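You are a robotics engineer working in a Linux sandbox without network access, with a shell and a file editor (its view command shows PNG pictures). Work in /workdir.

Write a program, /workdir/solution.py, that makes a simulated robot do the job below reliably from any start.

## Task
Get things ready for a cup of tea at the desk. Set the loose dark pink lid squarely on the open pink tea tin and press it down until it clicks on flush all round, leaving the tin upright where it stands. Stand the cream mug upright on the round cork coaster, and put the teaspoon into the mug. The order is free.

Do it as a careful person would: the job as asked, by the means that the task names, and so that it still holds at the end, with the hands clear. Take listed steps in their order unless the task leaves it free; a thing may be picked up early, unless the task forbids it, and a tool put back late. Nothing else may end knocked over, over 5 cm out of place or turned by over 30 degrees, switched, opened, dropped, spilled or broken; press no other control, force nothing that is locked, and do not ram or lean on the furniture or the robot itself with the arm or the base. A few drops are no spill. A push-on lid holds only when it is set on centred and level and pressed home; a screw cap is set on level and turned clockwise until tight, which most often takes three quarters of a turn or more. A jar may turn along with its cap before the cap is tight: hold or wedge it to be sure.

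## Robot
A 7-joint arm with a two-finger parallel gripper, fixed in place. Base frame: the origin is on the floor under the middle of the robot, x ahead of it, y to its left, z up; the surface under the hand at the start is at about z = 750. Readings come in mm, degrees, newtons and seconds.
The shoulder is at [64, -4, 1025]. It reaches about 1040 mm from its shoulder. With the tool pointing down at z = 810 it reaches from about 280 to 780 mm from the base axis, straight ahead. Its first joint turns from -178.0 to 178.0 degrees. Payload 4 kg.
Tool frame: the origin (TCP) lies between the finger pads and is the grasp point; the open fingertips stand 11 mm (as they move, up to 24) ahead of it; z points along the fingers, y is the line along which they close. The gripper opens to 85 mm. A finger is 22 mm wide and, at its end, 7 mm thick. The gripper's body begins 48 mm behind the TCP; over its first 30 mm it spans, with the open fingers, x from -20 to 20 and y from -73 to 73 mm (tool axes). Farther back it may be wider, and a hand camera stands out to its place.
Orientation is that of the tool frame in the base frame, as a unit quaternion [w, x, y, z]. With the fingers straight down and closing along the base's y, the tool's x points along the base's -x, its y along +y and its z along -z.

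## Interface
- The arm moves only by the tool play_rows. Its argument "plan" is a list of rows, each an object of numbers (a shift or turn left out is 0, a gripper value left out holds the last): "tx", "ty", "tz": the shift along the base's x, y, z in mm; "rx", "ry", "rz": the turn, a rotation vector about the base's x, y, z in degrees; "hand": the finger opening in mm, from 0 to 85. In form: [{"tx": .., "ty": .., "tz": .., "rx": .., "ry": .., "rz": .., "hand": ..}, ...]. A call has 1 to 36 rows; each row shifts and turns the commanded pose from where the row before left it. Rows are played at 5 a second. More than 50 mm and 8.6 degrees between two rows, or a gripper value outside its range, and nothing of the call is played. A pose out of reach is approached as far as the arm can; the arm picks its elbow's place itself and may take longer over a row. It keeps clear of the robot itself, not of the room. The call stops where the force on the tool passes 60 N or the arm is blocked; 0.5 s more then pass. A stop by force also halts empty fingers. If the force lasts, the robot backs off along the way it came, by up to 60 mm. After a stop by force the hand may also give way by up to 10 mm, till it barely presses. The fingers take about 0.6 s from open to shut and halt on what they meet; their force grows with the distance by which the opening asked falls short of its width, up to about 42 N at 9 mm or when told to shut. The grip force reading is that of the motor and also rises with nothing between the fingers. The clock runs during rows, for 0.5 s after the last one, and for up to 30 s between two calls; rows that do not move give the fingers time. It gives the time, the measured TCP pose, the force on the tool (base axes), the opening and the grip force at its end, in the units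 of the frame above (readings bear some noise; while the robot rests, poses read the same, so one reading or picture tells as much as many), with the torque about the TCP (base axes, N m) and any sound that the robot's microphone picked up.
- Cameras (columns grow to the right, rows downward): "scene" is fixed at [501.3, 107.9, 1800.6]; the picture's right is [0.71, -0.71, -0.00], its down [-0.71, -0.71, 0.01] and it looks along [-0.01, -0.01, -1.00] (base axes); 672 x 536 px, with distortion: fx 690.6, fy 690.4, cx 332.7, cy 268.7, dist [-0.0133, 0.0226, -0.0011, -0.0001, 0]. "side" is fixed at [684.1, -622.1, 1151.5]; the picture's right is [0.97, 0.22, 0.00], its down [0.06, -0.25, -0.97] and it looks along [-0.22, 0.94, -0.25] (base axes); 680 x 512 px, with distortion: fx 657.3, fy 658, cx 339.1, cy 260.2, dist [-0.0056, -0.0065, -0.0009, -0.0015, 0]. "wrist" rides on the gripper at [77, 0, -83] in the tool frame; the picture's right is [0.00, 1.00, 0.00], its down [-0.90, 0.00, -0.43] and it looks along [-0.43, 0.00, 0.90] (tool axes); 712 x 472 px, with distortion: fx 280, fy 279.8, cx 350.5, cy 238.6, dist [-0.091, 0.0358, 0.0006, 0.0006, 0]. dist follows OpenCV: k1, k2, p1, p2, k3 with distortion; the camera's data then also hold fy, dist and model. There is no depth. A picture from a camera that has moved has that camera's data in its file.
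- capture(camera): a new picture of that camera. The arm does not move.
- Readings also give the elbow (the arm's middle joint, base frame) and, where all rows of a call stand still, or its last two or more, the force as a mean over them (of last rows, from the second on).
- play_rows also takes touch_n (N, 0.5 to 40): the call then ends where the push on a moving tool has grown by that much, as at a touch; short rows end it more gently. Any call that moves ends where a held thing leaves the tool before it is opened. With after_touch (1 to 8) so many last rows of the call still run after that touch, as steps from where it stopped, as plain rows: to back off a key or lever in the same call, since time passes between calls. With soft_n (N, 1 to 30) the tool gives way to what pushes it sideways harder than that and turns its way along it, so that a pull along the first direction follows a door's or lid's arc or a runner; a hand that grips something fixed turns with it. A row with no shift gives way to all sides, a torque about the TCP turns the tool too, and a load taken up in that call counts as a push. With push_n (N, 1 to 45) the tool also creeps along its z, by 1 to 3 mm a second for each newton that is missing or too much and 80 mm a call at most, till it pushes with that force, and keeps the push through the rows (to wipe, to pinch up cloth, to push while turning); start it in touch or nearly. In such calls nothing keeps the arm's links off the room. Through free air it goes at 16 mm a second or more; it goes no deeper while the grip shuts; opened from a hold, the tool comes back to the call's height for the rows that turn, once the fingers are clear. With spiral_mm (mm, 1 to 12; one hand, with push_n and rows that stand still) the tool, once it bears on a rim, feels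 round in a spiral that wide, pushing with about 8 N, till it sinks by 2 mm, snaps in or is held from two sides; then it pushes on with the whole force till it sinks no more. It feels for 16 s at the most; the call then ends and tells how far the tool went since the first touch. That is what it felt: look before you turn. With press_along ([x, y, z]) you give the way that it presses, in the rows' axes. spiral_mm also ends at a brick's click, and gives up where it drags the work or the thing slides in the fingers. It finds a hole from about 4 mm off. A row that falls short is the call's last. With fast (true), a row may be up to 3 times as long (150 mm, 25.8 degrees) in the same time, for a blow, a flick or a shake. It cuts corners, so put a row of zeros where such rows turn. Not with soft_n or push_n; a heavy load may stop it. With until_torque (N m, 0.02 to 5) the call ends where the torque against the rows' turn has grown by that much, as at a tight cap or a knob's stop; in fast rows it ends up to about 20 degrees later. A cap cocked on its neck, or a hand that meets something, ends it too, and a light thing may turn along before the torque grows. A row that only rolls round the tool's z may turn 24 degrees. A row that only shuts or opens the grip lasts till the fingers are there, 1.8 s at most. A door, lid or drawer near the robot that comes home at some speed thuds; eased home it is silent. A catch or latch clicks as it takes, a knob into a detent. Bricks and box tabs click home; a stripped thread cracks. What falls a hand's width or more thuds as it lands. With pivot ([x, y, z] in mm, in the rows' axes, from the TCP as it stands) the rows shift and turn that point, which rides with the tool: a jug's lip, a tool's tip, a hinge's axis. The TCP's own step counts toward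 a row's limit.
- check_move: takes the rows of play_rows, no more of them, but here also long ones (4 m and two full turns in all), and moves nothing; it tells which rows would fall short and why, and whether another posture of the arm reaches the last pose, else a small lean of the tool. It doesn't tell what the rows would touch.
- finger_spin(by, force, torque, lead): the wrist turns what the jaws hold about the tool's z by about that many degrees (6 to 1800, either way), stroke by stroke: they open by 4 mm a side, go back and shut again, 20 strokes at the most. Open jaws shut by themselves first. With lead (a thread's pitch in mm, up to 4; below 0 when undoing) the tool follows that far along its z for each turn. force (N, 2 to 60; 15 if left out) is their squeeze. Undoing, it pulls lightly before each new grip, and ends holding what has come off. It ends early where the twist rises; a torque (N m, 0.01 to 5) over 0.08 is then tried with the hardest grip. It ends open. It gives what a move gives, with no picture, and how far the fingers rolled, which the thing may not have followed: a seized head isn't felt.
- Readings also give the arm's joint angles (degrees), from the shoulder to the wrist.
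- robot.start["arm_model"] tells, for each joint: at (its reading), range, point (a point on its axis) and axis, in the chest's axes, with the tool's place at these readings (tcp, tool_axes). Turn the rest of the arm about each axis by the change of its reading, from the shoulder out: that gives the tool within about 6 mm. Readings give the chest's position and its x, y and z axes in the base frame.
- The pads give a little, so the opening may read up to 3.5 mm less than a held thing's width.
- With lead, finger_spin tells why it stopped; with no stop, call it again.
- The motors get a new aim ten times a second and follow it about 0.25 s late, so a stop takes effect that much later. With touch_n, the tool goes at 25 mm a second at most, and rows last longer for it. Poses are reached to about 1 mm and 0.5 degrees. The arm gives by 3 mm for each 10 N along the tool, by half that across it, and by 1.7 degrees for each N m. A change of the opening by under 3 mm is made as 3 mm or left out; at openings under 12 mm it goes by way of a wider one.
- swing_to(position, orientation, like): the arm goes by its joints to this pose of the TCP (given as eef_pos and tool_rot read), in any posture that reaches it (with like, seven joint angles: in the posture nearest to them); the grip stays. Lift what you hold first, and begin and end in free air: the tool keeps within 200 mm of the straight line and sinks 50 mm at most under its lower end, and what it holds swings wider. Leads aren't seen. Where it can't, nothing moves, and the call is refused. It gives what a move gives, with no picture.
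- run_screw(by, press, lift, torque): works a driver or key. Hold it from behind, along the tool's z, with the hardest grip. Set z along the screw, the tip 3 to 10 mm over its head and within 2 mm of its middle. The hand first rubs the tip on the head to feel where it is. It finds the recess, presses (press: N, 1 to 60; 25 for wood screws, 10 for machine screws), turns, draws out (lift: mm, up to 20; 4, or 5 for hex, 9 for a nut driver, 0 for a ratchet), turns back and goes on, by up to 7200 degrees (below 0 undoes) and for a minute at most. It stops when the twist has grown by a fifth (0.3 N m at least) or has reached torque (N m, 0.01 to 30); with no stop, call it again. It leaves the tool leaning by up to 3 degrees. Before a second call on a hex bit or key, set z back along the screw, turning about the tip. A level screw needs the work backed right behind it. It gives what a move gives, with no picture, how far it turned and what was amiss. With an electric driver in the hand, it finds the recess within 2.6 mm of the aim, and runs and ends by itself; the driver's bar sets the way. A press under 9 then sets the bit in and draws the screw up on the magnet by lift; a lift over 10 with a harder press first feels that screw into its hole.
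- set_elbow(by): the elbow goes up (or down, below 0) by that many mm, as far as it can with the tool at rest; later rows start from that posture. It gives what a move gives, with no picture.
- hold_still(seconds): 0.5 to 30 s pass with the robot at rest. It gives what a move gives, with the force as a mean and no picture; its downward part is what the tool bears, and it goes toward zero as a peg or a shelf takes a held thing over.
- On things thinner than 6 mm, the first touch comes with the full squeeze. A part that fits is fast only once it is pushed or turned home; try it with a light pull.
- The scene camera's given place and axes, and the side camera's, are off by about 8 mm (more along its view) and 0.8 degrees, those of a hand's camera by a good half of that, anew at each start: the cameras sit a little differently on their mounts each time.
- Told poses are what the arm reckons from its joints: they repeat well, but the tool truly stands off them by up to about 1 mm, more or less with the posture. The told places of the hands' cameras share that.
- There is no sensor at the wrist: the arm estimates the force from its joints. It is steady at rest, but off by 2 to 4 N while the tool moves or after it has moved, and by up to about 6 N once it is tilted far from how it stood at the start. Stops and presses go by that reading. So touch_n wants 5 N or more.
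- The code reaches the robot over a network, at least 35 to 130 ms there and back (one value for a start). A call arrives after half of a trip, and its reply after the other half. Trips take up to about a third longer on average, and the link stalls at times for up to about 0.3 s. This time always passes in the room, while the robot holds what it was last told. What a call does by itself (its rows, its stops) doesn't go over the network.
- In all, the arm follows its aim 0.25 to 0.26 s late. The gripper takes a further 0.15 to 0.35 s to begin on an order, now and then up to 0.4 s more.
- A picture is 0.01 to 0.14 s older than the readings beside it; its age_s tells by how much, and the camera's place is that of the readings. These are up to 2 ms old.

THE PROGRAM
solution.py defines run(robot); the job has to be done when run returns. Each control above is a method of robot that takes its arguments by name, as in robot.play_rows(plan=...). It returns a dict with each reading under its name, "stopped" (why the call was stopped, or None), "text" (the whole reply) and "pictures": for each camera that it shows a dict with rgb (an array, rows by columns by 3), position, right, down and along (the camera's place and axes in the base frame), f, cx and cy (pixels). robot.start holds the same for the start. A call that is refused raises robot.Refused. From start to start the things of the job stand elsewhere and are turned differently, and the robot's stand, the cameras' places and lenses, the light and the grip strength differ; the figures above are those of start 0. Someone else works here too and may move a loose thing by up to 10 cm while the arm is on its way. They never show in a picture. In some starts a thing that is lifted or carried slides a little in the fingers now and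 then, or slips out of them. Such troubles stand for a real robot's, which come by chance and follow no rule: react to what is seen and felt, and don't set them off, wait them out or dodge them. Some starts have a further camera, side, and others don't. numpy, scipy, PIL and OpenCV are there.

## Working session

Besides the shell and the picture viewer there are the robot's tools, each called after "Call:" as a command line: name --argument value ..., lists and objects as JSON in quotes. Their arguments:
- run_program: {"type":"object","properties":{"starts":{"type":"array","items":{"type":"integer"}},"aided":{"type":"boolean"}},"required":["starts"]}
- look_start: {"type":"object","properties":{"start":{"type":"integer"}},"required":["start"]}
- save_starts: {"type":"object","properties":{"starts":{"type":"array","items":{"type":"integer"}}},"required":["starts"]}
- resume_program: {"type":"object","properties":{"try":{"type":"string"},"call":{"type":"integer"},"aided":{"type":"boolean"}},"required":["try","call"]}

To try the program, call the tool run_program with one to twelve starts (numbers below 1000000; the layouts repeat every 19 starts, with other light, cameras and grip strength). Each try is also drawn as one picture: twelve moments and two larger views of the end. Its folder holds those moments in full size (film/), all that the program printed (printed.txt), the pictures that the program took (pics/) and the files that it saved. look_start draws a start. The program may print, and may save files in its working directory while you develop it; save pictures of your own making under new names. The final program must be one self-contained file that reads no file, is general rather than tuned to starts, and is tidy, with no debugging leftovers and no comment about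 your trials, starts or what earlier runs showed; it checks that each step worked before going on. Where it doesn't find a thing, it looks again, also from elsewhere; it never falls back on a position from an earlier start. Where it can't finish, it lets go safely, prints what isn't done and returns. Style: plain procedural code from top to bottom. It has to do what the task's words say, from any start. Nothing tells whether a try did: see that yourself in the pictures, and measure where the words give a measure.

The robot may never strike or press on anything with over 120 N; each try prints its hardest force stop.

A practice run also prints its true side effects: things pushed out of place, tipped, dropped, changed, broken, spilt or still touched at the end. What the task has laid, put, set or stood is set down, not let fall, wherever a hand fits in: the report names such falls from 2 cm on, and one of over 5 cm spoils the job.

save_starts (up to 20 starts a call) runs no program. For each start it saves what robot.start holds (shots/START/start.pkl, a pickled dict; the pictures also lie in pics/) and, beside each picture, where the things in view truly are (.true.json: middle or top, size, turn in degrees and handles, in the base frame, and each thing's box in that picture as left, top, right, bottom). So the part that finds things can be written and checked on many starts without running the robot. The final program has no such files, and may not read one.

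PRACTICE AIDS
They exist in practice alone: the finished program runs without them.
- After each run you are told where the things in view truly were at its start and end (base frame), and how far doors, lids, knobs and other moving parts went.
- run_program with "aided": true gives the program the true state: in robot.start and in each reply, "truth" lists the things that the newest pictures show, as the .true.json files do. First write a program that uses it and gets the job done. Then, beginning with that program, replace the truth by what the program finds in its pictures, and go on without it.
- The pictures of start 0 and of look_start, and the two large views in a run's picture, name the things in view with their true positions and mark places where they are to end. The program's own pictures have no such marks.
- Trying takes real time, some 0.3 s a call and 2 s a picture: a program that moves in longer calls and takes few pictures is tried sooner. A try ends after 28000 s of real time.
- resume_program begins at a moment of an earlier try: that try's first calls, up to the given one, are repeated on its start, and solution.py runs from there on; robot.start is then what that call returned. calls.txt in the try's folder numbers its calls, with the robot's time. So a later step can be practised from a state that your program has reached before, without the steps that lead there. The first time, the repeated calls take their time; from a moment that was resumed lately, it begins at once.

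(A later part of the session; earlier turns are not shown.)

Call:
run_program --starts '[112,113,114,115,116,117,118,119,120,121,122,123]'

```text
start 112: the program ran to its end; ended at 210 s after 129 calls; force stops 0; side effects: none; picture: runs/026_start112/film.png
truly, at the start (base frame, mm): tea tin middle [603.0, 154.0, 806.0], turned 92.0 degrees; mug middle [646.0, -340.0, 797.0], turned -102.0 degrees; coaster middle [524.0, 43.0, 753.0], turned 13.0 degrees; teaspoon middle [593.0, 441.0, 757.0], turned -167.0 degrees; wide desk drawer key middle [465.0, 86.0, 685.0], turned to -0.0 degrees (shut 0.0, open 90.0); lid middle [590.0, 350.0, 759.0], turned -90.0 degrees; memory stick middle [745.0, 236.0, 754.0], turned -20.0 degrees
truly, at the end (base frame, mm): tea tin middle [606.0, 155.0, 806.0], turned 91.0 degrees; mug middle [541.0, 52.0, 803.0], turned 28.0 degrees; coaster middle [524.0, 43.0, 753.0], turned 13.0 degrees; teaspoon middle [528.0, 62.0, 825.0], turned -100.0 degrees; lid middle [606.0, 155.0, 857.0], turned 2.0 degrees; wide desk drawer key middle [465.0, 86.0, 685.0], turned to -0.0 degrees (shut 0.0, open 90.0); pen middle [780.0, 50.0, 755.0], turned -10.0 degrees; mouse battery cover middle [788.0, 147.0, 777.0], turned -82.0 degrees; memory stick middle [745.0, 236.0, 754.0], turned -20.0 degrees; mouse middle [810.0, 150.0, 759.0], turned -82.0 degrees; notebook cover middle [820.0, -81.0, 767.0], turned to -0.0 degrees (shut 0.0, open 170.0); leather notebook middle [820.0, -79.0, 758.0], turned -94.0 degrees; right mouse button middle [837.0, 139.0, 775.0], slid to -0.0 (shut 0.0, open 1.0); left mouse button middle [833.0, 167.0, 775.0], slid to -0.0 (shut 0.0, open 1.0); scroll wheel middle [838.0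, 154.0, 773.0], turned to 0.0 degrees (shut 0.0, open 360.0)
truly, parts that move: wide desk drawer key turns from 0 (shut) to 90 (open) degrees: -0 at the start, -0 to -0 on the way, -0 at the end; small desk drawer key turns from 0 (shut) to 90 (open) degrees: -0 at the start, -0 to -0 on the way, -0 at the end; notebook cover turns from 0 (shut) to 170 (open) degrees: -0 at the start, -0 to -0 on the way, -0 at the end; right mouse button slides from 0 (shut) to 1 (open) mm: -0 at the start, -0 to -0 on the way, -0 at the end; scroll wheel turns from 0 (shut) to 360 (open) degrees: 0 at the start, 0 to 0 on the way, 0 at the end; small desk drawer slides from 0 (shut) to 340 (open) mm: 0 at the start, 0 to 0 on the way, 0 at the end; left mouse button slides from 0 (shut) to 1 (open) mm: -0 at the start, -0 to -0 on the way, -0 at the end; wide desk drawer slides from 0 (shut) to 340 (open) mm: 0 at the start, 0 to 0 on the way, 0 at the end
All is ready for tea.

start 113: the program ran to its end; ended at 210 s after 140 calls; force stops 0; side effects: none; picture: runs/026_start113/film.png
truly, at the start (base frame, mm): tea tin middle [502.0, 188.0, 806.0], turned -116.0 degrees; mug middle [715.0, 111.0, 797.0], turned -157.0 degrees; coaster middle [602.0, 257.0, 753.0], turned -47.0 degrees; teaspoon middle [329.0, 340.0, 757.0], turned 112.0 degrees
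truly, at the end (base frame, mm): tea tin middle [498.0, 188.0, 806.0], turned -116.0 degrees; mug middle [601.0, 243.0, 803.0], turned -94.0 degrees; coaster middle [602.0, 257.0, 753.0], turned -47.0 degrees; teaspoon middle [612.0, 243.0, 826.0], turned 120.0 degrees; lid middle [498.0, 188.0, 857.0], turned -26.0 degrees; pen middle [728.0, 375.0, 755.0], turned 35.0 degrees; mouse battery cover middle [665.0, 449.0, 777.0], turned -37.0 degrees; memory stick middle [572.0, 482.0, 754.0], turned 25.0 degrees; mouse middle [679.0, 467.0, 759.0], turned -37.0 degrees; right mouse button middle [705.0, 478.0, 775.0], slid to -0.0 (shut 0.0, open 1.0); left mouse button middle [683.0, 495.0, 775.0], slid to -0.0 (shut 0.0, open 1.0); scroll wheel middle [696.0, 489.0, 773.0], turned to 0.0 degrees (shut 0.0, open 360.0); notebook cover middle [849.0, 311.0, 767.0], turned to -0.0 degrees (shut 0.0, open 170.0); leather notebook middle [848.0, 312.0, 758.0], turned -49.0 degrees; eraser middle [565.0, 557.0, 755.0], turned -37.0 degrees
truly, parts that move: small desk drawer key turns from 0 (shut) to 90 (open) degrees: -0 at the start, -0 to -0 on the way, -0 at the end; small desk drawer slides from 0 (shut) to 340 (open) mm: 0 at the start, 0 to 0 on the way, 0 at the end; wide desk drawer key turns from 0 (shut) to 90 (open) degrees: -0 at the start, -0 to -0 on the way, -0 at the end; notebook cover turns from 0 (shut) to 170 (open) degrees: -0 at the start, -0 to -0 on the way, -0 at the end; right mouse button slides from 0 (shut) to 1 (open) mm: -0 at the start, -0 to -0 on the way, -0 at the end; scroll wheel turns from 0 (shut) to 360 (open) degrees: 0 at the start, 0 to 0 on the way, 0 at the end; left mouse button slides from 0 (shut) to 1 (open) mm: -0 at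 the start, -0 to -0 on the way, -0 at the end; laptop lid turns from 0 (shut) to 110 (open) degrees: -0 at the start, -0 to -0 on the way, -0 at the end
All is ready for tea.

start 114: the program ran to its end; ended at 217 s after 147 calls; force stops 0; side effects: none; picture: runs/026_start114/film.png
truly, at the start (base frame, mm): tea tin middle [544.0, 310.0, 806.0], turned 16.0 degrees; mug middle [683.0, -24.0, 797.0], turned 54.0 degrees; coaster middle [494.0, 165.0, 753.0], turned 173.0 degrees; teaspoon middle [444.0, 498.0, 757.0], turned -173.0 degrees; lid middle [382.0, 382.0, 759.0], turned -45.0 degrees
truly, at the end (base frame, mm): tea tin middle [547.0, 309.0, 806.0], turned 16.0 degrees; mug middle [480.0, 176.0, 803.0], turned 142.0 degrees; coaster middle [494.0, 165.0, 753.0], turned 173.0 degrees; teaspoon middle [492.0, 176.0, 821.0], turned -81.0 degrees; lid middle [547.0, 309.0, 857.0], turned -74.0 degrees; wide desk drawer key middle [480.0, 107.0, 685.0], turned to -0.0 degrees (shut 0.0, open 90.0); memory stick middle [572.0, 412.0, 754.0], turned 25.0 degrees; mouse battery cover middle [665.0, 378.0, 777.0], turned -37.0 degrees; pen middle [728.0, 304.0, 755.0], turned 35.0 degrees; mouse middle [679.0, 396.0, 759.0], turned -37.0 degrees; left mouse button middle [683.0, 425.0, 775.0], slid to -0.0 (shut 0.0, open 1.0); right mouse button middle [705.0, 408.0, 775.0], slid to -0.0 (shut 0.0, open 1.0); eraser middle [565.0, 487.0, 755.0], turned -37.0 degrees; scroll wheel middle [696.0, 419.0, 773.0], turned to 0.0 degrees (shut 0.0, open 360.0)
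truly, parts that move: small desk drawer key turns from 0 (shut) to 90 (open) degrees: -0 at the start, -0 to -0 on the way, -0 at the end; small desk drawer slides from 0 (shut) to 340 (open) mm: 0 at the start, 0 to 0 on the way, 0 at the end; wide desk drawer key turns from 0 (shut) to 90 (open) degrees: -0 at the start, -0 to -0 on the way, -0 at the end; notebook cover turns from 0 (shut) to 170 (open) degrees: -0 at the start, -0 to -0 on the way, -0 at the end; right mouse button slides from 0 (shut) to 1 (open) mm: -0 at the start, -0 to -0 on the way, -0 at the end; scroll wheel turns from 0 (shut) to 360 (open) degrees: 0 at the start, 0 to 0 on the way, 0 at the end; left mouse button slides from 0 (shut) to 1 (open) mm: -0 at the start, -0 to -0 on the way, -0 at the end; wide desk drawer slides from 0 (shut) to 340 (open) mm: 0 at the start, 0 to 0 on the way, 0 at the end
Setback: the mug is no longer where it was
All is ready for tea.

start 115: the program ran to its end; ended at 225 s after 139 calls; force stops 0; side effects: none; picture: runs/026_start115/film.png
truly, at the start (base frame, mm): tea tin middle [322.0, 358.0, 806.0], turned 11.0 degrees; mug middle [760.0, 112.0, 797.0], turned 83.0 degrees; coaster middle [541.0, 171.0, 753.0], turned 70.0 degrees; teaspoon middle [207.0, 695.0, 757.0], turned 150.0 degrees; lid middle [346.0, 488.0, 759.0], turned -45.0 degrees
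truly, at the end (base frame, mm): tea tin middle [323.0, 357.0, 806.0], turned 11.0 degrees; mug middle [525.0, 181.0, 803.0], turned 145.0 degrees; coaster middle [541.0, 171.0, 753.0], turned 70.0 degrees; teaspoon middle [536.0, 187.0, 824.0], turned -79.0 degrees; lid middle [323.0, 357.0, 857.0], turned -169.0 degrees; wide desk drawer key middle [445.0, 213.0, 685.0], turned to -0.0 degrees (shut 0.0, open 90.0); pen middle [693.0, 410.0, 755.0], turned 35.0 degrees; mouse battery cover middle [630.0, 484.0, 777.0], turned -37.0 degrees; memory stick middle [536.0, 518.0, 754.0], turned 25.0 degrees; notebook cover middle [814.0, 346.0, 767.0], turned to -0.0 degrees (shut 0.0, open 170.0); leather notebook middle [812.0, 348.0, 758.0], turned -49.0 degrees; small desk drawer middle [760.0, 111.0, 638.0], slid to 0.0 (shut 0.0, open 340.0); mouse middle [643.0, 502.0, 759.0], turned -37.0 degrees
truly, parts that move: small desk drawer slides from 0 (shut) to 340 (open) mm: 0 at the start, 0 to 0 on the way, 0 at the end; small desk drawer key turns from 0 (shut) to 90 (open) degrees: -0 at the start, -0 to -0 on the way, -0 at the end; notebook cover turns from 0 (shut) to 170 (open) degrees: -0 at the start, -0 to -0 on the way, -0 at the end; wide desk drawer key turns from 0 (shut) to 90 (open) degrees: -0 at the start, -0 to -0 on the way, -0 at the end; right mouse button slides from 0 (shut) to 1 (open) mm: -0 at the start, -0 to -0 on the way, -0 at the end; scroll wheel turns from 0 (shut) to 360 (open) degrees: 0 at the start, 0 to 0 on the way, 0 at the end; left mouse button slides from 0 (shut) to 1 (open) mm: -0 at the start, -0 to -0 on the way, -0 at the end; wide desk drawer slides from 0 (shut) to 340 (open) mm: 0 at the start, 0 to 0 on the way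, 0 at the end
Setback: the mug is no longer where it was
All is ready for tea.

start 116: the program ran to its end; ended at 246 s after 152 calls; force stops 0; side effects: none; picture: runs/026_start116/film.png
truly, at the start (base frame, mm): tea tin middle [281.0, 328.0, 806.0], turned -170.0 degrees; mug middle [779.0, -91.0, 797.0], turned 146.0 degrees; coaster middle [426.0, 217.0, 753.0], turned 94.0 degrees; teaspoon middle [471.0, 483.0, 757.0], turned 150.0 degrees; wide desk drawer key middle [480.0, 107.0, 685.0], turned to -0.0 degrees (shut 0.0, open 90.0)
truly, at the end (base frame, mm): tea tin middle [281.0, 330.0, 806.0], turned -169.0 degrees; mug middle [422.0, 200.0, 803.0], turned -104.0 degrees; coaster middle [426.0, 217.0, 753.0], turned 94.0 degrees; teaspoon middle [424.0, 232.0, 824.0], turned -61.0 degrees; lid middle [281.0, 330.0, 857.0], turned 11.0 degrees; wide desk drawer key middle [480.0, 107.0, 685.0], turned to -0.0 degrees (shut 0.0, open 90.0); memory stick middle [575.0, 413.0, 754.0], turned 14.0 degrees; mouse battery cover middle [665.0, 378.0, 777.0], turned -37.0 degrees; eraser middle [565.0, 487.0, 755.0], turned -37.0 degrees; pen middle [728.0, 304.0, 755.0], turned 35.0 degrees
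truly, parts that move: wide desk drawer key turns from 0 (shut) to 90 (open) degrees: -0 at the start, -0 to -0 on the way, -0 at the end; small desk drawer key turns from 0 (shut) to 90 (open) degrees: -0 at the start, -0 to -0 on the way, -0 at the end; small desk drawer slides from 0 (shut) to 340 (open) mm: 0 at the start, 0 to 0 on the way, 0 at the end; notebook cover turns from 0 (shut) to 170 (open) degrees: -0 at the start, -0 to -0 on the way, -0 at the end; right mouse button slides from 0 (shut) to 1 (open) mm: -0 at the start, -0 to -0 on the way, -0 at the end; scroll wheel turns from 0 (shut) to 360 (open) degrees: 0 at the start, 0 to 0 on the way, 0 at the end; left mouse button slides from 0 (shut) to 1 (open) mm: -0 at the start, -0 to -0 on the way, -0 at the end; wide desk drawer slides from 0 (shut) to 340 (open) mm: 0 at the start, 0 to 0 on the way, 0 at the end
Setback: the spoon slipped out of the fingers
All is ready for tea.

start 117: the program ran to its end; ended at 235 s after 146 calls; force stops 0; side effects: none; picture: runs/026_start117/film.png
truly, at the start (base frame, mm): tea tin middle [381.0, 292.0, 806.0], turned 115.0 degrees; mug middle [706.0, 49.0, 797.0], turned -63.0 degrees; coaster middle [605.0, 268.0, 753.0], turned 73.0 degrees; teaspoon middle [288.0, 554.0, 757.0], turned 96.0 degrees; wide desk drawer key middle [480.0, 178.0, 685.0], turned to -0.0 degrees (shut 0.0, open 90.0)
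truly, at the end (base frame, mm): tea tin middle [382.0, 293.0, 806.0], turned 115.0 degrees; mug middle [616.0, 280.0, 803.0], turned 49.0 degrees; coaster middle [605.0, 268.0, 753.0], turned 73.0 degrees; teaspoon middle [601.0, 286.0, 825.0], turned -81.0 degrees; lid middle [382.0, 293.0, 857.0], turned -65.0 degrees; pen middle [728.0, 375.0, 755.0], turned 35.0 degrees; mouse battery cover middle [665.0, 449.0, 777.0], turned -37.0 degrees; wide desk drawer key middle [480.0, 178.0, 685.0], turned to -0.0 degrees (shut 0.0, open 90.0); memory stick middle [572.0, 482.0, 754.0], turned 25.0 degrees; mouse middle [679.0, 467.0, 759.0], turned -37.0 degrees; right mouse button middle [705.0, 479.0, 775.0], slid to -0.0 (shut 0.0, open 1.0); left mouse button middle [683.0, 496.0, 775.0], slid to -0.0 (shut 0.0, open 1.0); scroll wheel middle [696.0, 489.0, 773.0], turned to 0.0 degrees (shut 0.0, open 360.0); notebook cover middle [849.0, 311.0, 767.0], turned to -0.0 degrees (shut 0.0, open 170.0); leather notebook middle [848.0, 312.0, 758.0], turned -49.0 degrees; eraser middle [565.0, 557.0, 755.0], turned -37.0 degrees
truly, parts that move: wide desk drawer key turns from 0 (shut) to 90 (open) degrees: -0 at the start, -0 to -0 on the way, -0 at the end; small desk drawer key turns from 0 (shut) to 90 (open) degrees: -0 at the start, -0 to -0 on the way, -0 at the end; small desk drawer slides from 0 (shut) to 340 (open) mm: 0 at the start, 0 to 0 on the way, 0 at the end; notebook cover turns from 0 (shut) to 170 (open) degrees: -0 at the start, -0 to -0 on the way, -0 at the end; right mouse button slides from 0 (shut) to 1 (open) mm: -0 at the start, -0 to -0 on the way, -0 at the end; scroll wheel turns from 0 (shut) to 360 (open) degrees: 0 at the start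, 0 to 0 on the way, 0 at the end; left mouse button slides from 0 (shut) to 1 (open) mm: -0 at the start, -0 to -0 on the way, -0 at the end; wide desk drawer slides from 0 (shut) to 340 (open) mm: 0 at the start, 0 to 0 on the way, 0 at the end
Setback: the spoon slipped out of the fingers
All is ready for tea.

start 118: the program ran to its end; ended at 234 s after 138 calls; force stops 0; side effects: none; picture: runs/026_start118/film.png
truly, at the start (base frame, mm): tea tin middle [477.0, 281.0, 806.0], turned 118.0 degrees; mug middle [781.0, -96.0, 797.0], turned -152.0 degrees; coaster middle [709.0, 172.0, 753.0], turned -104.0 degrees; teaspoon middle [124.0, 619.0, 757.0], turned -50.0 degrees; wide desk drawer key middle [445.0, 213.0, 685.0], turned to -0.0 degrees (shut 0.0, open 90.0)
truly, at the end (base frame, mm): tea tin middle [475.0, 275.0, 806.0], turned 118.0 degrees; mug middle [708.0, 155.0, 803.0], turned -92.0 degrees; coaster middle [709.0, 172.0, 753.0], turned -104.0 degrees; teaspoon middle [719.0, 155.0, 826.0], turned 117.0 degrees; lid middle [475.0, 275.0, 857.0], turned 28.0 degrees; notebook cover middle [814.0, 346.0, 767.0], turned to -0.0 degrees (shut 0.0, open 170.0); leather notebook middle [812.0, 348.0, 758.0], turned -49.0 degrees; pen middle [693.0, 410.0, 755.0], turned 35.0 degrees; small desk drawer middle [760.0, 111.0, 638.0], slid to 0.0 (shut 0.0, open 340.0); phone middle [961.0, 170.0, 754.0], turned -51.0 degrees; wide desk drawer key middle [445.0, 213.0, 685.0], turned to -0.0 degrees (shut 0.0, open 90.0); mouse battery cover middle [630.0, 484.0, 777.0], turned -37.0 degrees; small desk drawer key middle [757.0, -99.0, 685.0], turned to -0.0 degrees (shut 0.0, open 90.0); right mouse button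 middle [670.0, 514.0, 775.0], slid to -0.0 (shut 0.0, open 1.0); mouse middle [643.0, 502.0, 759.0], turned -37.0 degrees; scroll wheel middle [660.0, 525.0, 773.0], turned to 0.0 degrees (shut 0.0, open 360.0)
truly, parts that move: wide desk drawer key turns from 0 (shut) to 90 (open) degrees: -0 at the start, -0 to -0 on the way, -0 at the end; small desk drawer key turns from 0 (shut) to 90 (open) degrees: -0 at the start, -0 to -0 on the way, -0 at the end; small desk drawer slides from 0 (shut) to 340 (open) mm: 0 at the start, 0 to 0 on the way, 0 at the end; notebook cover turns from 0 (shut) to 170 (open) degrees: -0 at the start, -0 to -0 on the way, -0 at the end; right mouse button slides from 0 (shut) to 1 (open) mm: -0 at the start, -0 to -0 on the way, -0 at the end; scroll wheel turns from 0 (shut) to 360 (open) degrees: 0 at the start, 0 to 0 on the way, 0 at the end; left mouse button slides from 0 (shut) to 1 (open) mm: -0 at the start, -0 to -0 on the way, -0 at the end; wide desk drawer slides from 0 (shut) to 340 (open) mm: 0 at the start, 0 to 0 on the way, 0 at the end
All is ready for tea.

start 119: the program ran to its end; ended at 214 s after 138 calls; force stops 0; side effects: none; picture: runs/026_start119/film.png
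truly, at the start (base frame, mm): tea tin middle [469.0, 425.0, 806.0], turned -174.0 degrees; mug middle [732.0, 73.0, 797.0], turned 10.0 degrees; coaster middle [452.0, 255.0, 753.0], turned 145.0 degrees; teaspoon middle [147.0, 651.0, 757.0], turned 168.0 degrees; lid middle [346.0, 488.0, 759.0], turned -45.0 degrees
truly, at the end (base frame, mm): tea tin middle [470.0, 426.0, 806.0], turned -174.0 degrees; mug middle [452.0, 274.0, 803.0], turned 89.0 degrees; coaster middle [452.0, 255.0, 753.0], turned 145.0 degrees; teaspoon middle [444.0, 271.0, 824.0], turned -68.0 degrees; lid middle [470.0, 426.0, 857.0], turned -174.0 degrees; wide desk drawer key middle [445.0, 213.0, 685.0], turned to -0.0 degrees (shut 0.0, open 90.0); memory stick middle [536.0, 518.0, 754.0], turned 25.0 degrees; mouse battery cover middle [630.0, 484.0, 777.0], turned -37.0 degrees; pen middle [693.0, 410.0, 755.0], turned 35.0 degrees; mouse middle [643.0, 502.0, 759.0], turned -37.0 degrees
truly, parts that move: small desk drawer key turns from 0 (shut) to 90 (open) degrees: -0 at the start, -0 to -0 on the way, -0 at the end; small desk drawer slides from 0 (shut) to 340 (open) mm: 0 at the start, 0 to 0 on the way, 0 at the end; notebook cover turns from 0 (shut) to 170 (open) degrees: -0 at the start, -0 to -0 on the way, -0 at the end; wide desk drawer key turns from 0 (shut) to 90 (open) degrees: -0 at the start, -0 to -0 on the way, -0 at the end; right mouse button slides from 0 (shut) to 1 (open) mm: -0 at the start, -0 to -0 on the way, -0 at the end; scroll wheel turns from 0 (shut) to 360 (open) degrees: 0 at the start, 0 to 0 on the way, 0 at the end; left mouse button slides from 0 (shut) to 1 (open) mm: -0 at the start, -0 to -0 on the way, -0 at the end; wide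 desk drawer slides from 0 (shut) to 340 (open) mm: 0 at the start, 0 to 0 on the way, 0 at the end
Setback: the mug is no longer where it was
All is ready for tea.

start 120: the program ran to its end; ended at 228 s after 154 calls; force stops 0; side effects: none; picture: runs/026_start120/film.png
truly, at the start (base frame, mm): tea tin middle [490.0, 272.0, 806.0], turned -163.0 degrees; mug middle [902.0, -70.0, 797.0], turned 25.0 degrees; coaster middle [583.0, 380.0, 753.0], turned -123.0 degrees; teaspoon middle [304.0, 453.0, 757.0], turned 32.0 degrees
truly, at the end (base frame, mm): tea tin middle [490.0, 271.0, 806.0], turned -163.0 degrees; mug middle [574.0, 391.0, 803.0], turned 129.0 degrees; coaster middle [583.0, 380.0, 753.0], turned -123.0 degrees; teaspoon middle [600.0, 364.0, 826.0], turned 140.0 degrees; lid middle [490.0, 271.0, 857.0], turned -73.0 degrees; memory stick middle [642.0, 482.0, 754.0], turned 25.0 degrees; mouse battery cover middle [736.0, 449.0, 777.0], turned -37.0 degrees; eraser middle [635.0, 557.0, 755.0], turned -37.0 degrees; mouse middle [749.0, 467.0, 759.0], turned -37.0 degrees; left mouse button middle [753.0, 496.0, 775.0], slid to -0.0 (shut 0.0, open 1.0); scroll wheel middle [766.0, 489.0, 773.0], turned to 0.0 degrees (shut 0.0, open 360.0); right mouse button middle [776.0, 479.0, 775.0], slid to -0.0 (shut 0.0, open 1.0); pen middle [799.0, 375.0, 755.0], turned 35.0 degrees; wide desk drawer key middle [551.0, 178.0, 685.0], turned to -0.0 degrees (shut 0.0, open 90.0); notebook cover middle [920.0, 311.0, 767.0], turned to -0.0 degrees (shut 0.0, open 170.0); leather notebook middle [918.0, 312.0, 758.0], turned -49.0 degrees
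truly, parts that move: wide desk drawer key turns from 0 (shut) to 90 (open) degrees: -0 at the start, -0 to -0 on the way, -0 at the end; small desk drawer slides from 0 (shut) to 340 (open) mm: 0 at the start, 0 to 0 on the way, 0 at the end; small desk drawer key turns from 0 (shut) to 90 (open) degrees: -0 at the start, -0 to -0 on the way, -0 at the end; notebook cover turns from 0 (shut) to 170 (open) degrees: -0 at the start, -0 to -0 on the way, -0 at the end; right mouse button slides from 0 (shut) to 1 (open) mm: -0 at the start, -0 to -0 on the way, -0 at the end; left mouse button slides from 0 (shut) to 1 (open) mm: -0 at the start, -0 to -0 on the way, -0 at the end; scroll wheel turns from 0 (shut) to 360 (open) degrees: 0 at the start, 0 to 0 on the way, 0 at the end; wide desk drawer slides from 0 (shut) to 340 (open) mm: 0 at the start, 0 to 0 on the way, 0 at the end
Setback: the mug is no longer where it was
All is ready for tea.

start 121: the program ran to its end; ended at 237 s after 149 calls; force stops 0; side effects: none; picture: runs/026_start121/film.png
truly, at the start (base frame, mm): tea tin middle [514.0, 335.0, 806.0], turned -138.0 degrees; mug middle [839.0, 22.0, 797.0], turned 171.0 degrees; coaster middle [666.0, 222.0, 753.0], turned -146.0 degrees; teaspoon middle [378.0, 516.0, 757.0], turned -120.0 degrees
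truly, at the end (base frame, mm): tea tin middle [514.0, 336.0, 806.0], turned -138.0 degrees; mug middle [659.0, 207.0, 803.0], turned -115.0 degrees; coaster middle [666.0, 222.0, 753.0], turned -146.0 degrees; teaspoon middle [675.0, 237.0, 824.0], turned -115.0 degrees; lid middle [514.0, 336.0, 857.0], turned -138.0 degrees; pen middle [764.0, 340.0, 755.0], turned 35.0 degrees; mouse battery cover middle [700.0, 414.0, 777.0], turned -37.0 degrees; wide desk drawer key middle [516.0, 142.0, 685.0], turned to -0.0 degrees (shut 0.0, open 90.0); memory stick middle [607.0, 447.0, 754.0], turned 25.0 degrees; mouse middle [714.0, 432.0, 759.0], turned -37.0 degrees; right mouse button middle [740.0, 443.0, 775.0], slid to -0.0 (shut 0.0, open 1.0); left mouse button middle [718.0, 460.0, 775.0], slid to -0.0 (shut 0.0, open 1.0); scroll wheel middle [731.0, 454.0, 773.0], turned to 0.0 degrees (shut 0.0, open 360.0); notebook cover middle [884.0, 276.0, 767.0], turned to -0.0 degrees (shut 0.0, open 170.0); leather notebook middle [883.0, 277.0, 758.0], turned -49.0 degrees; eraser middle [600.0, 522.0, 755.0], turned -37.0 degrees
truly, parts that move: small desk drawer key turns from 0 (shut) to 90 (open) degrees: -0 at the start, -0 to -0 on the way, -0 at the end; wide desk drawer key turns from 0 (shut) to 90 (open) degrees: -0 at the start, -0 to -0 on the way, -0 at the end; small desk drawer slides from 0 (shut) to 340 (open) mm: 0 at the start, 0 to 0 on the way, 0 at the end; notebook cover turns from 0 (shut) to 170 (open) degrees: -0 at the start, -0 to -0 on the way, -0 at the end; right mouse button slides from 0 (shut) to 1 (open) mm: -0 at the start, -0 to -0 on the way, -0 at the end; scroll wheel turns from 0 (shut) to 360 (open) degrees: 0 at the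 start, 0 to 0 on the way, 0 at the end; left mouse button slides from 0 (shut) to 1 (open) mm: -0 at the start, -0 to -0 on the way, -0 at the end; wide desk drawer slides from 0 (shut) to 340 (open) mm: 0 at the start, 0 to 0 on the way, 0 at the end
All is ready for tea.

start 122: the program ran to its end; ended at 212 s after 142 calls; force stops 0; side effects: none; picture: runs/026_start122/film.png
truly, at the start (base frame, mm): tea tin middle [443.0, 360.0, 806.0], turned 129.0 degrees; mug middle [745.0, 40.0, 797.0], turned 97.0 degrees; coaster middle [587.0, 238.0, 753.0], turned -149.0 degrees; teaspoon middle [305.0, 445.0, 757.0], turned -23.0 degrees
truly, at the end (base frame, mm): tea tin middle [445.0, 360.0, 806.0], turned 129.0 degrees; mug middle [575.0, 225.0, 803.0], turned -136.0 degrees; coaster middle [587.0, 238.0, 753.0], turned -149.0 degrees; teaspoon middle [585.0, 258.0, 826.0], turned -78.0 degrees; lid middle [445.0, 360.0, 857.0], turned 130.0 degrees; wide desk drawer key middle [516.0, 213.0, 685.0], turned to -0.0 degrees (shut 0.0, open 90.0); pen middle [764.0, 410.0, 755.0], turned 35.0 degrees; mouse battery cover middle [701.0, 484.0, 777.0], turned -37.0 degrees; memory stick middle [607.0, 517.0, 754.0], turned 25.0 degrees; mouse middle [714.0, 502.0, 759.0], turned -37.0 degrees; right mouse button middle [741.0, 514.0, 775.0], slid to -0.0 (shut 0.0, open 1.0); left mouse button middle [718.0, 531.0, 775.0], slid to -0.0 (shut 0.0, open 1.0); scroll wheel middle [731.0, 524.0, 773.0], turned to 0.0 degrees (shut 0.0, open 360.0); notebook cover middle [884.0, 346.0, 767.0], turned to -0.0 degrees (shut 0.0, open 170.0); leather notebook middle [883.0, 347.0, 758.0], turned -49.0 degrees; eraser middle [600.0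, 593.0, 755.0], turned -37.0 degrees
truly, parts that move: small desk drawer key turns from 0 (shut) to 90 (open) degrees: -0 at the start, -0 to -0 on the way, -0 at the end; small desk drawer slides from 0 (shut) to 340 (open) mm: 0 at the start, 0 to 0 on the way, 0 at the end; wide desk drawer key turns from 0 (shut) to 90 (open) degrees: -0 at the start, -0 to -0 on the way, -0 at the end; notebook cover turns from 0 (shut) to 170 (open) degrees: -0 at the start, -0 to -0 on the way, -0 at the end; right mouse button slides from 0 (shut) to 1 (open) mm: -0 at the start, -0 to -0 on the way, -0 at the end; left mouse button slides from 0 (shut) to 1 (open) mm: -0 at the start, -0 to -0 on the way, -0 at the end; scroll wheel turns from 0 (shut) to 360 (open) degrees: 0 at the start, 0 to 0 on the way, 0 at the end; wide desk drawer slides from 0 (shut) to 340 (open) mm: 0 at the start, 0 to 0 on the way, 0 at the end
All is ready for tea.

start 123: the program ran to its end; ended at 205 s after 128 calls; force stops 0; side effects: none; picture: runs/026_start123/film.png
truly, at the start (base frame, mm): tea tin middle [417.0, 276.0, 806.0], turned 106.0 degrees; mug middle [822.0, -127.0, 797.0], turned 170.0 degrees; coaster middle [641.0, 225.0, 753.0], turned -88.0 degrees; teaspoon middle [444.0, 594.0, 757.0], turned -29.0 degrees; lid middle [382.0, 453.0, 759.0], turned -45.0 degrees
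truly, at the end (base frame, mm): tea tin middle [418.0, 274.0, 806.0], turned 106.0 degrees; mug middle [634.0, 210.0, 803.0], turned -115.0 degrees; coaster middle [641.0, 225.0, 753.0], turned -88.0 degrees; teaspoon middle [642.0, 245.0, 825.0], turned -88.0 degrees; lid middle [418.0, 274.0, 857.0], turned -74.0 degrees; pen middle [728.0, 375.0, 755.0], turned 35.0 degrees; wide desk drawer key middle [480.0, 178.0, 685.0], turned to -0.0 degrees (shut 0.0, open 90.0); mouse battery cover middle [665.0, 449.0, 777.0], turned -37.0 degrees; notebook cover middle [849.0, 311.0, 767.0], turned to -0.0 degrees (shut 0.0, open 170.0); leather notebook middle [848.0, 312.0, 758.0], turned -49.0 degrees; mouse middle [679.0, 467.0, 759.0], turned -37.0 degrees; memory stick middle [572.0, 482.0, 754.0], turned 25.0 degrees; right mouse button middle [705.0, 479.0, 775.0], slid to -0.0 (shut 0.0, open 1.0); scroll wheel middle [696.0, 489.0, 773.0], turned to 0.0 degrees (shut 0.0, open 360.0); left mouse button middle [683.0, 496.0, 775.0], slid to -0.0 (shut 0.0, open 1.0); eraser middle [565.0, 557.0, 755.0], turned -37.0 degrees
truly, parts that move: small desk drawer key turns from 0 (shut) to 90 (open) degrees: -0 at the start, -0 to -0 on the way, -0 at the end; small desk drawer slides from 0 (shut) to 340 (open) mm: 0 at the start, 0 to 0 on the way, 0 at the end; wide desk drawer key turns from 0 (shut) to 90 (open) degrees: -0 at the start, -0 to -0 on the way, -0 at the end; notebook cover turns from 0 (shut) to 170 (open) degrees: -0 at the start, -0 to -0 on the way, -0 at the end; right mouse button slides from 0 (shut) to 1 (open) mm: -0 at the start, -0 to -0 on the way, -0 at the end; scroll wheel turns from 0 (shut) to 360 (open) degrees: 0 at the start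, 0 to 0 on the way, 0 at the end; left mouse button slides from 0 (shut) to 1 (open) mm: -0 at the start, -0 to -0 on the way, -0 at the end; wide desk drawer slides from 0 (shut) to 340 (open) mm: 0 at the start, 0 to 0 on the way, 0 at the end
All is ready for tea.
```

```bash
cd /workdir; python3 - <<'E'
import glob,cv2,numpy as np
T=[]
for s in range(112,124):
    f=sorted(glob.glob(f'runs/026_start{s}/pics/*wrist.png'))[-1]
    im=cv2.imread(f)[60:420,150:550]; im=np.clip(im*(120/im.mean()),0,255).astype(np.uint8); im=cv2.resize(im,(300,270))
    cv2.putText(im,str(s),(4,18),0,.6,(0,255,255),2); T.append(im)
cv2.imwrite('v/a.png',np.vstack([np.hstack(T[i:i+4]) for i in (0,4,8)]))
E
cat runs/026_start118/printed.txt; ls runs/026_start118 ; ls runs/026_start118/pics | grep -c png
```

```text
All is ready for tea.
calls.txt
film
film.png
pics
printed.txt
solution.py
33
```

View /workdir/v/a.png

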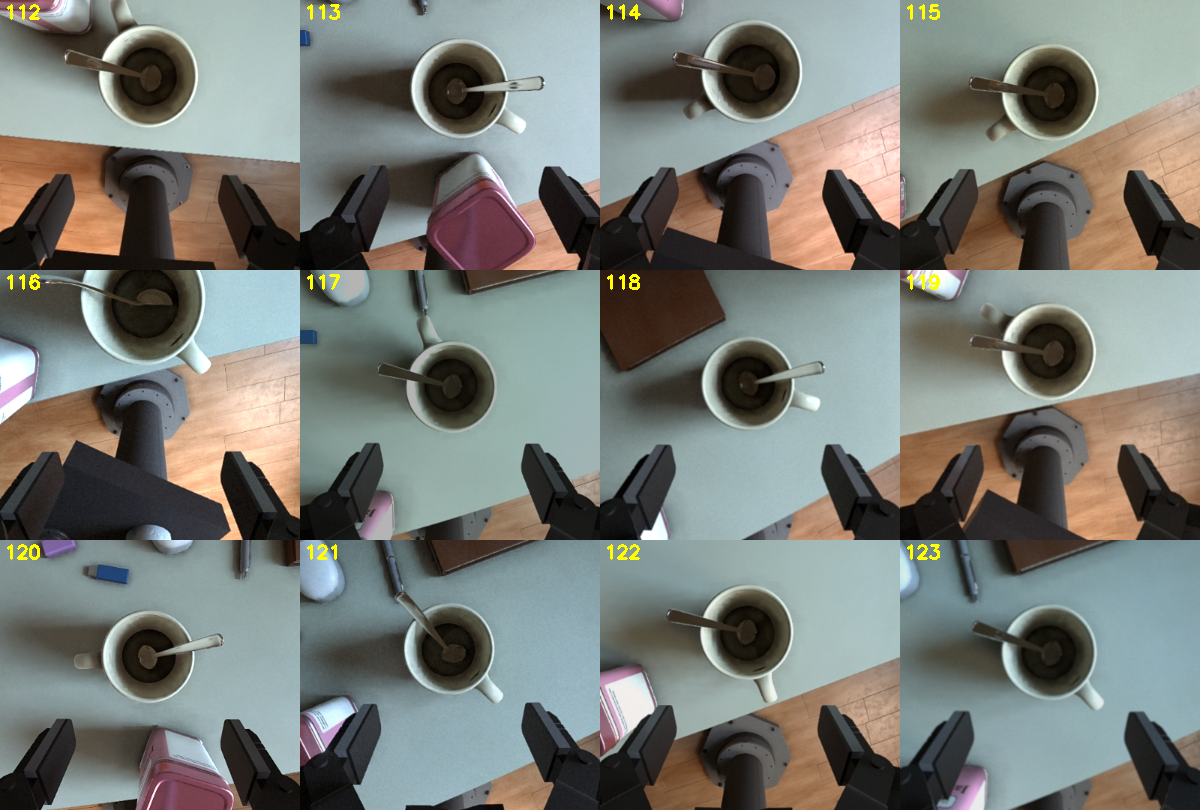

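Call:
run_program --starts '[124,125,126,127,128,129,130]'

```text
start 124: the program ran to its end; ended at 218 s after 131 calls; force stops 0; side effects: none; picture: runs/027_start124/film.png
truly, at the start (base frame, mm): tea tin middle [454.0, 331.0, 806.0], turned 64.0 degrees; mug middle [889.0, 37.0, 797.0], turned -35.0 degrees; coaster middle [620.0, 84.0, 753.0], turned 126.0 degrees; teaspoon middle [138.0, 561.0, 757.0], turned -19.0 degrees
truly, at the end (base frame, mm): tea tin middle [455.0, 330.0, 806.0], turned 64.0 degrees; mug middle [618.0, 67.0, 803.0], turned -95.0 degrees; coaster middle [620.0, 84.0, 753.0], turned 126.0 degrees; teaspoon middle [627.0, 67.0, 825.0], turned 110.0 degrees; lid middle [455.0, 330.0, 857.0], turned 154.0 degrees; wide desk drawer key middle [480.0, 178.0, 685.0], turned to -0.0 degrees (shut 0.0, open 90.0); pen middle [728.0, 375.0, 755.0], turned 35.0 degrees; small desk drawer middle [796.0, 75.0, 638.0], slid to 0.0 (shut 0.0, open 340.0); notebook cover middle [849.0, 311.0, 767.0], turned to -0.0 degrees (shut 0.0, open 170.0); leather notebook middle [848.0, 312.0, 758.0], turned -49.0 degrees; mouse battery cover middle [665.0, 449.0, 777.0], turned -37.0 degrees
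truly, parts that move: small desk drawer key turns from 0 (shut) to 90 (open) degrees: -0 at the start, -0 to -0 on the way, -0 at the end; small desk drawer slides from 0 (shut) to 340 (open) mm: 0 at the start, 0 to 0 on the way, 0 at the end; wide desk drawer key turns from 0 (shut) to 90 (open) degrees: -0 at the start, -0 to -0 on the way, -0 at the end; notebook cover turns from 0 (shut) to 170 (open) degrees: -0 at the start, -0 to -0 on the way, -0 at the end; right mouse button slides from 0 (shut) to 1 (open) mm: -0 at the start, -0 to -0 on the way, -0 at the end; left mouse button slides from 0 (shut) to 1 (open) mm: -0 at the start, -0 to -0 on the way, -0 at the end; scroll wheel turns from 0 (shut) to 360 (open) degrees: 0 at the start, 0 to 0 on the way, 0 at the end; wide desk drawer slides from 0 (shut) to 340 (open) mm: 0 at the start, 0 to 0 on the way, 0 at the end
All is ready for tea.

start 125: the program ran to its end; ended at 210 s after 127 calls; force stops 0; side effects: none; picture: runs/027_start125/film.png
truly, at the start (base frame, mm): tea tin middle [557.0, 359.0, 806.0], turned 117.0 degrees; mug middle [790.0, -58.0, 797.0], turned -35.0 degrees; coaster middle [554.0, 172.0, 753.0], turned -7.0 degrees; teaspoon middle [421.0, 554.0, 757.0], turned 41.0 degrees; lid middle [417.0, 417.0, 759.0], turned -45.0 degrees
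truly, at the end (base frame, mm): tea tin middle [559.0, 357.0, 806.0], turned 116.0 degrees; mug middle [559.0, 189.0, 803.0], turned 68.0 degrees; coaster middle [554.0, 172.0, 753.0], turned -7.0 degrees; teaspoon middle [549.0, 189.0, 824.0], turned -81.0 degrees; lid middle [559.0, 357.0, 857.0], turned -64.0 degrees; memory stick middle [607.0, 447.0, 754.0], turned 25.0 degrees; pen middle [764.0, 339.0, 755.0], turned 35.0 degrees; mouse battery cover middle [701.0, 413.0, 777.0], turned -37.0 degrees; mouse middle [714.0, 431.0, 759.0], turned -37.0 degrees; left mouse button middle [718.0, 460.0, 775.0], slid to -0.0 (shut 0.0, open 1.0); right mouse button middle [741.0, 443.0, 775.0], slid to -0.0 (shut 0.0, open 1.0); scroll wheel middle [731.0, 454.0, 773.0], turned to 0.0 degrees (shut 0.0, open 360.0); eraser middle [600.0, 522.0, 755.0], turned -37.0 degrees
truly, parts that move: small desk drawer key turns from 0 (shut) to 90 (open) degrees: -0 at the start, -0 to -0 on the way, -0 at the end; wide desk drawer key turns from 0 (shut) to 90 (open) degrees: -0 at the start, -0 to -0 on the way, -0 at the end; small desk drawer slides from 0 (shut) to 340 (open) mm: 0 at the start, 0 to 0 on the way, 0 at the end; notebook cover turns from 0 (shut) to 170 (open) degrees: -0 at the start, -0 to -0 on the way, -0 at the end; right mouse button slides from 0 (shut) to 1 (open) mm: -0 at the start, -0 to -0 on the way, -0 at the end; scroll wheel turns from 0 (shut) to 360 (open) degrees: 0 at the start, 0 to 0 on the way, 0 at the end; left mouse button slides from 0 (shut) to 1 (open) mm: -0 at the start, -0 to -0 on the way, -0 at the end; wide desk drawer slides from 0 (shut) to 340 (open) mm: 0 at the start, 0 to 0 on the way, 0 at the end
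All is ready for tea.

start 126: the program ran to its end; ended at 253 s after 154 calls; force stops 0; side effects: none; picture: runs/027_start126/film.png
truly, at the start (base frame, mm): tea tin middle [553.0, 363.0, 806.0], turned -77.0 degrees; mug middle [803.0, -34.0, 797.0], turned -19.0 degrees; coaster middle [601.0, 187.0, 753.0], turned -103.0 degrees; teaspoon middle [199.0, 712.0, 757.0], turned 97.0 degrees
truly, at the end (base frame, mm): tea tin middle [554.0, 364.0, 806.0], turned -78.0 degrees; mug middle [613.0, 201.0, 803.0], turned 47.0 degrees; coaster middle [601.0, 187.0, 753.0], turned -103.0 degrees; teaspoon middle [594.0, 204.0, 826.0], turned -94.0 degrees; lid middle [554.0, 364.0, 857.0], turned 13.0 degrees; wide desk drawer key middle [516.0, 213.0, 685.0], turned to -0.0 degrees (shut 0.0, open 90.0); pen middle [764.0, 410.0, 755.0], turned 35.0 degrees; mouse battery cover middle [701.0, 484.0, 777.0], turned -37.0 degrees; memory stick middle [607.0, 517.0, 754.0], turned 25.0 degrees; notebook cover middle [884.0, 346.0, 767.0], turned to -0.0 degrees (shut 0.0, open 170.0); mouse middle [714.0, 502.0, 759.0], turned -37.0 degrees; leather notebook middle [883.0, 347.0, 758.0], turned -49.0 degrees; right mouse button middle [741.0, 514.0, 775.0], slid to -0.0 (shut 0.0, open 1.0)
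truly, parts that move: small desk drawer key turns from 0 (shut) to 90 (open) degrees: -0 at the start, -0 to -0 on the way, -0 at the end; small desk drawer slides from 0 (shut) to 340 (open) mm: 0 at the start, 0 to 0 on the way, 0 at the end; wide desk drawer key turns from 0 (shut) to 90 (open) degrees: -0 at the start, -0 to -0 on the way, -0 at the end; notebook cover turns from 0 (shut) to 170 (open) degrees: -0 at the start, -0 to -0 on the way, -0 at the end; right mouse button slides from 0 (shut) to 1 (open) mm: -0 at the start, -0 to -0 on the way, -0 at the end; left mouse button slides from 0 (shut) to 1 (open) mm: -0 at the start, -0 to -0 on the way, -0 at the end; scroll wheel turns from 0 (shut) to 360 (open) degrees: 0 at the start, 0 to 0 on the way, 0 at the end; wide desk drawer slides from 0 (shut) to 340 (open) mm: 0 at the start, 0 to 0 on the way, 0 at the end
Setback: the fingers missed the spoon
All is ready for tea.

start 127: the program ran to its end; ended at 210 s after 128 calls; force stops 0; side effects: none; picture: runs/027_start127/film.png
truly, at the start (base frame, mm): tea tin middle [405.0, 350.0, 806.0], turned 126.0 degrees; mug middle [682.0, 68.0, 797.0], turned 133.0 degrees; coaster middle [516.0, 217.0, 753.0], turned -88.0 degrees; teaspoon middle [235.0, 638.0, 757.0], turned -60.0 degrees
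truly, at the end (base frame, mm): tea tin middle [406.0, 349.0, 806.0], turned 127.0 degrees; mug middle [501.0, 205.0, 803.0], turned -138.0 degrees; coaster middle [516.0, 217.0, 753.0], turned -88.0 degrees; teaspoon middle [510.0, 234.0, 824.0], turned -80.0 degrees; lid middle [406.0, 349.0, 857.0], turned 126.0 degrees; wide desk drawer key middle [445.0, 213.0, 685.0], turned to -0.0 degrees (shut 0.0, open 90.0); pen middle [693.0, 410.0, 755.0], turned 35.0 degrees; mouse battery cover middle [630.0, 484.0, 777.0], turned -37.0 degrees; memory stick middle [536.0, 518.0, 754.0], turned 25.0 degrees; mouse middle [643.0, 502.0, 759.0], turned -37.0 degrees; right mouse button middle [670.0, 514.0, 775.0], slid to -0.0 (shut 0.0, open 1.0); left mouse button middle [647.0, 531.0, 775.0], slid to -0.0 (shut 0.0, open 1.0); notebook cover middle [814.0, 346.0, 767.0], turned to -0.0 degrees (shut 0.0, open 170.0); scroll wheel middle [660.0, 525.0, 773.0], turned to 0.0 degrees (shut 0.0, open 360.0); leather notebook middle [812.0, 348.0, 758.0], turned -49.0 degrees
truly, parts that move: small desk drawer key turns from 0 (shut) to 90 (open) degrees: -0 at the start, -0 to -0 on the way, -0 at the end; small desk drawer slides from 0 (shut) to 340 (open) mm: 0 at the start, 0 to 0 on the way, 0 at the end; notebook cover turns from 0 (shut) to 170 (open) degrees: -0 at the start, -0 to -0 on the way, -0 at the end; wide desk drawer key turns from 0 (shut) to 90 (open) degrees: -0 at the start, -0 to -0 on the way, -0 at the end; right mouse button slides from 0 (shut) to 1 (open) mm: -0 at the start, -0 to -0 on the way, -0 at the end; scroll wheel turns from 0 (shut) to 360 (open) degrees: 0 at the start, 0 to 0 on the way, 0 at the end; left mouse button slides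 from 0 (shut) to 1 (open) mm: -0 at the start, -0 to -0 on the way, -0 at the end; wide desk drawer slides from 0 (shut) to 340 (open) mm: 0 at the start, 0 to 0 on the way, 0 at the end
All is ready for tea.

start 128: the program ran to its end; ended at 240 s after 145 calls; force stops 0; side effects: none; picture: runs/027_start128/film.png
truly, at the start (base frame, mm): tea tin middle [421.0, 311.0, 806.0], turned -145.0 degrees; mug middle [779.0, 119.0, 797.0], turned -85.0 degrees; coaster middle [585.0, 340.0, 753.0], turned -172.0 degrees; teaspoon middle [484.0, 592.0, 757.0], turned -166.0 degrees
truly, at the end (base frame, mm): tea tin middle [422.0, 312.0, 806.0], turned -145.0 degrees; mug middle [599.0, 330.0, 803.0], turned -40.0 degrees; coaster middle [585.0, 340.0, 753.0], turned -172.0 degrees; teaspoon middle [582.0, 359.0, 825.0], turned -79.0 degrees; lid middle [422.0, 312.0, 857.0], turned -55.0 degrees; memory stick middle [642.0, 482.0, 754.0], turned 25.0 degrees; mouse battery cover middle [736.0, 449.0, 777.0], turned -37.0 degrees; wide desk drawer key middle [551.0, 178.0, 685.0], turned to -0.0 degrees (shut 0.0, open 90.0); mouse middle [749.0, 467.0, 759.0], turned -37.0 degrees; pen middle [799.0, 375.0, 755.0], turned 35.0 degrees; left mouse button middle [753.0, 496.0, 775.0], slid to -0.0 (shut 0.0, open 1.0); eraser middle [635.0, 557.0, 755.0], turned -37.0 degrees; scroll wheel middle [766.0, 489.0, 773.0], turned to 0.0 degrees (shut 0.0, open 360.0); right mouse button middle [776.0, 479.0, 775.0], slid to -0.0 (shut 0.0, open 1.0); notebook cover middle [920.0, 311.0, 767.0], turned to -0.0 degrees (shut 0.0, open 170.0); leather notebook middle [918.0, 312.0, 758.0], turned -49.0 degrees
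truly, parts that move: small desk drawer key turns from 0 (shut) to 90 (open) degrees: -0 at the start, -0 to -0 on the way, -0 at the end; wide desk drawer key turns from 0 (shut) to 90 (open) degrees: -0 at the start, -0 to -0 on the way, -0 at the end; small desk drawer slides from 0 (shut) to 340 (open) mm: 0 at the start, 0 to 0 on the way, 0 at the end; notebook cover turns from 0 (shut) to 170 (open) degrees: -0 at the start, -0 to -0 on the way, -0 at the end; right mouse button slides from 0 (shut) to 1 (open) mm: -0 at the start, -0 to -0 on the way, -0 at the end; left mouse button slides from 0 (shut) to 1 (open) mm: -0 at the start, -0 to -0 on the way, -0 at the end; scroll wheel turns from 0 (shut) to 360 (open) degrees: 0 at the start, 0 to 0 on the way, 0 at the end; wide desk drawer slides from 0 (shut) to 340 (open) mm: 0 at the start, 0 to 0 on the way, 0 at the end
All is ready for tea.

start 129: the program ran to its end; ended at 224 s after 142 calls; force stops 0; side effects: none; picture: runs/027_start129/film.png
truly, at the start (base frame, mm): tea tin middle [561.0, 248.0, 806.0], turned -62.0 degrees; mug middle [822.0, -4.0, 797.0], turned 55.0 degrees; coaster middle [467.0, 166.0, 753.0], turned 151.0 degrees; teaspoon middle [77.0, 565.0, 757.0], turned 49.0 degrees; wide desk drawer key middle [410.0, 177.0, 685.0], turned to -0.0 degrees (shut 0.0, open 90.0)
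truly, at the end (base frame, mm): tea tin middle [561.0, 249.0, 806.0], turned -62.0 degrees; mug middle [459.0, 180.0, 803.0], turned 129.0 degrees; coaster middle [467.0, 166.0, 753.0], turned 151.0 degrees; teaspoon middle [465.0, 184.0, 825.0], turned -79.0 degrees; lid middle [561.0, 249.0, 857.0], turned 27.0 degrees; wide desk drawer key middle [410.0, 177.0, 685.0], turned to -0.0 degrees (shut 0.0, open 90.0); pen middle [658.0, 375.0, 755.0], turned 35.0 degrees; memory stick middle [501.0, 482.0, 754.0], turned 25.0 degrees; mouse battery cover middle [595.0, 449.0, 777.0], turned -37.0 degrees
truly, parts that move: wide desk drawer key turns from 0 (shut) to 90 (open) degrees: -0 at the start, -0 to -0 on the way, -0 at the end; small desk drawer key turns from 0 (shut) to 90 (open) degrees: -0 at the start, -0 to -0 on the way, -0 at the end; small desk drawer slides from 0 (shut) to 340 (open) mm: 0 at the start, 0 to 0 on the way, 0 at the end; notebook cover turns from 0 (shut) to 170 (open) degrees: -0 at the start, -0 to -0 on the way, -0 at the end; right mouse button slides from 0 (shut) to 1 (open) mm: -0 at the start, -0 to -0 on the way, -0 at the end; scroll wheel turns from 0 (shut) to 360 (open) degrees: 0 at the start, 0 to 0 on the way, 0 at the end; left mouse button slides from 0 (shut) to 1 (open) mm: -0 at the start, -0 to -0 on the way, -0 at the end; wide desk drawer slides from 0 (shut) to 340 (open) mm: 0 at the start, 0 to 0 on the way, 0 at the end
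All is ready for tea.

start 130: the program ran to its end; ended at 242 s after 146 calls; force stops 0; side effects: none; picture: runs/027_start130/film.png
truly, at the start (base frame, mm): tea tin middle [397.0, 342.0, 806.0], turned -79.0 degrees; mug middle [883.0, -48.0, 797.0], turned -37.0 degrees; coaster middle [723.0, 65.0, 753.0], turned -56.0 degrees; teaspoon middle [486.0, 568.0, 757.0], turned 129.0 degrees
truly, at the end (base frame, mm): tea tin middle [394.0, 344.0, 806.0], turned -78.0 degrees; mug middle [718.0, 47.0, 803.0], turned -111.0 degrees; coaster middle [723.0, 65.0, 753.0], turned -56.0 degrees; teaspoon middle [728.0, 80.0, 824.0], turned -98.0 degrees; wide desk drawer key middle [516.0, 213.0, 685.0], turned to -0.0 degrees (shut 0.0, open 90.0); small desk drawer middle [831.0, 111.0, 638.0], slid to 0.0 (shut 0.0, open 340.0); notebook cover middle [884.0, 346.0, 767.0], turned to -0.0 degrees (shut 0.0, open 170.0); leather notebook middle [883.0, 348.0, 758.0], turned -49.0 degrees; lid middle [394.0, 344.0, 857.0], turned 11.0 degrees; pen middle [764.0, 410.0, 755.0], turned 35.0 degrees; phone middle [1032.0, 170.0, 754.0], turned -51.0 degrees
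truly, parts that move: small desk drawer key turns from 0 (shut) to 90 (open) degrees: -0 at the start, -0 to -0 on the way, -0 at the end; small desk drawer slides from 0 (shut) to 340 (open) mm: 0 at the start, 0 to 0 on the way, 0 at the end; wide desk drawer key turns from 0 (shut) to 90 (open) degrees: -0 at the start, -0 to -0 on the way, -0 at the end; notebook cover turns from 0 (shut) to 170 (open) degrees: -0 at the start, -0 to -0 on the way, -0 at the end; right mouse button slides from 0 (shut) to 1 (open) mm: -0 at the start, -0 to -0 on the way, -0 at the end; left mouse button slides from 0 (shut) to 1 (open) mm: -0 at the start, -0 to -0 on the way, -0 at the end; scroll wheel turns from 0 (shut) to 360 (open) degrees: 0 at the start, 0 to 0 on the way, 0 at the end; wide desk drawer slides from 0 (shut) to 340 (open) mm: 0 at the start, 0 to 0 on the way, 0 at the end
All is ready for tea.
```

```bash
cd /workdir && python3 - <<'E'
import glob,cv2,numpy as np
T=[]
for f in sorted(glob.glob('runs/026_start116/pics/*wrist.png'))[-10:-4]:
    im=cv2.resize(cv2.imread(f),(380,252)); cv2.putText(im,f.split('/')[-1][:3],(4,18),0,.6,(0,255,255),2); T.append(im)
cv2.imwrite('v/a.png',np.vstack([np.hstack(T[i:i+3]) for i in (0,3)]))
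E
md5sum solution.py
```

```text
f706df1797272452394ce278584014db  solution.py
```

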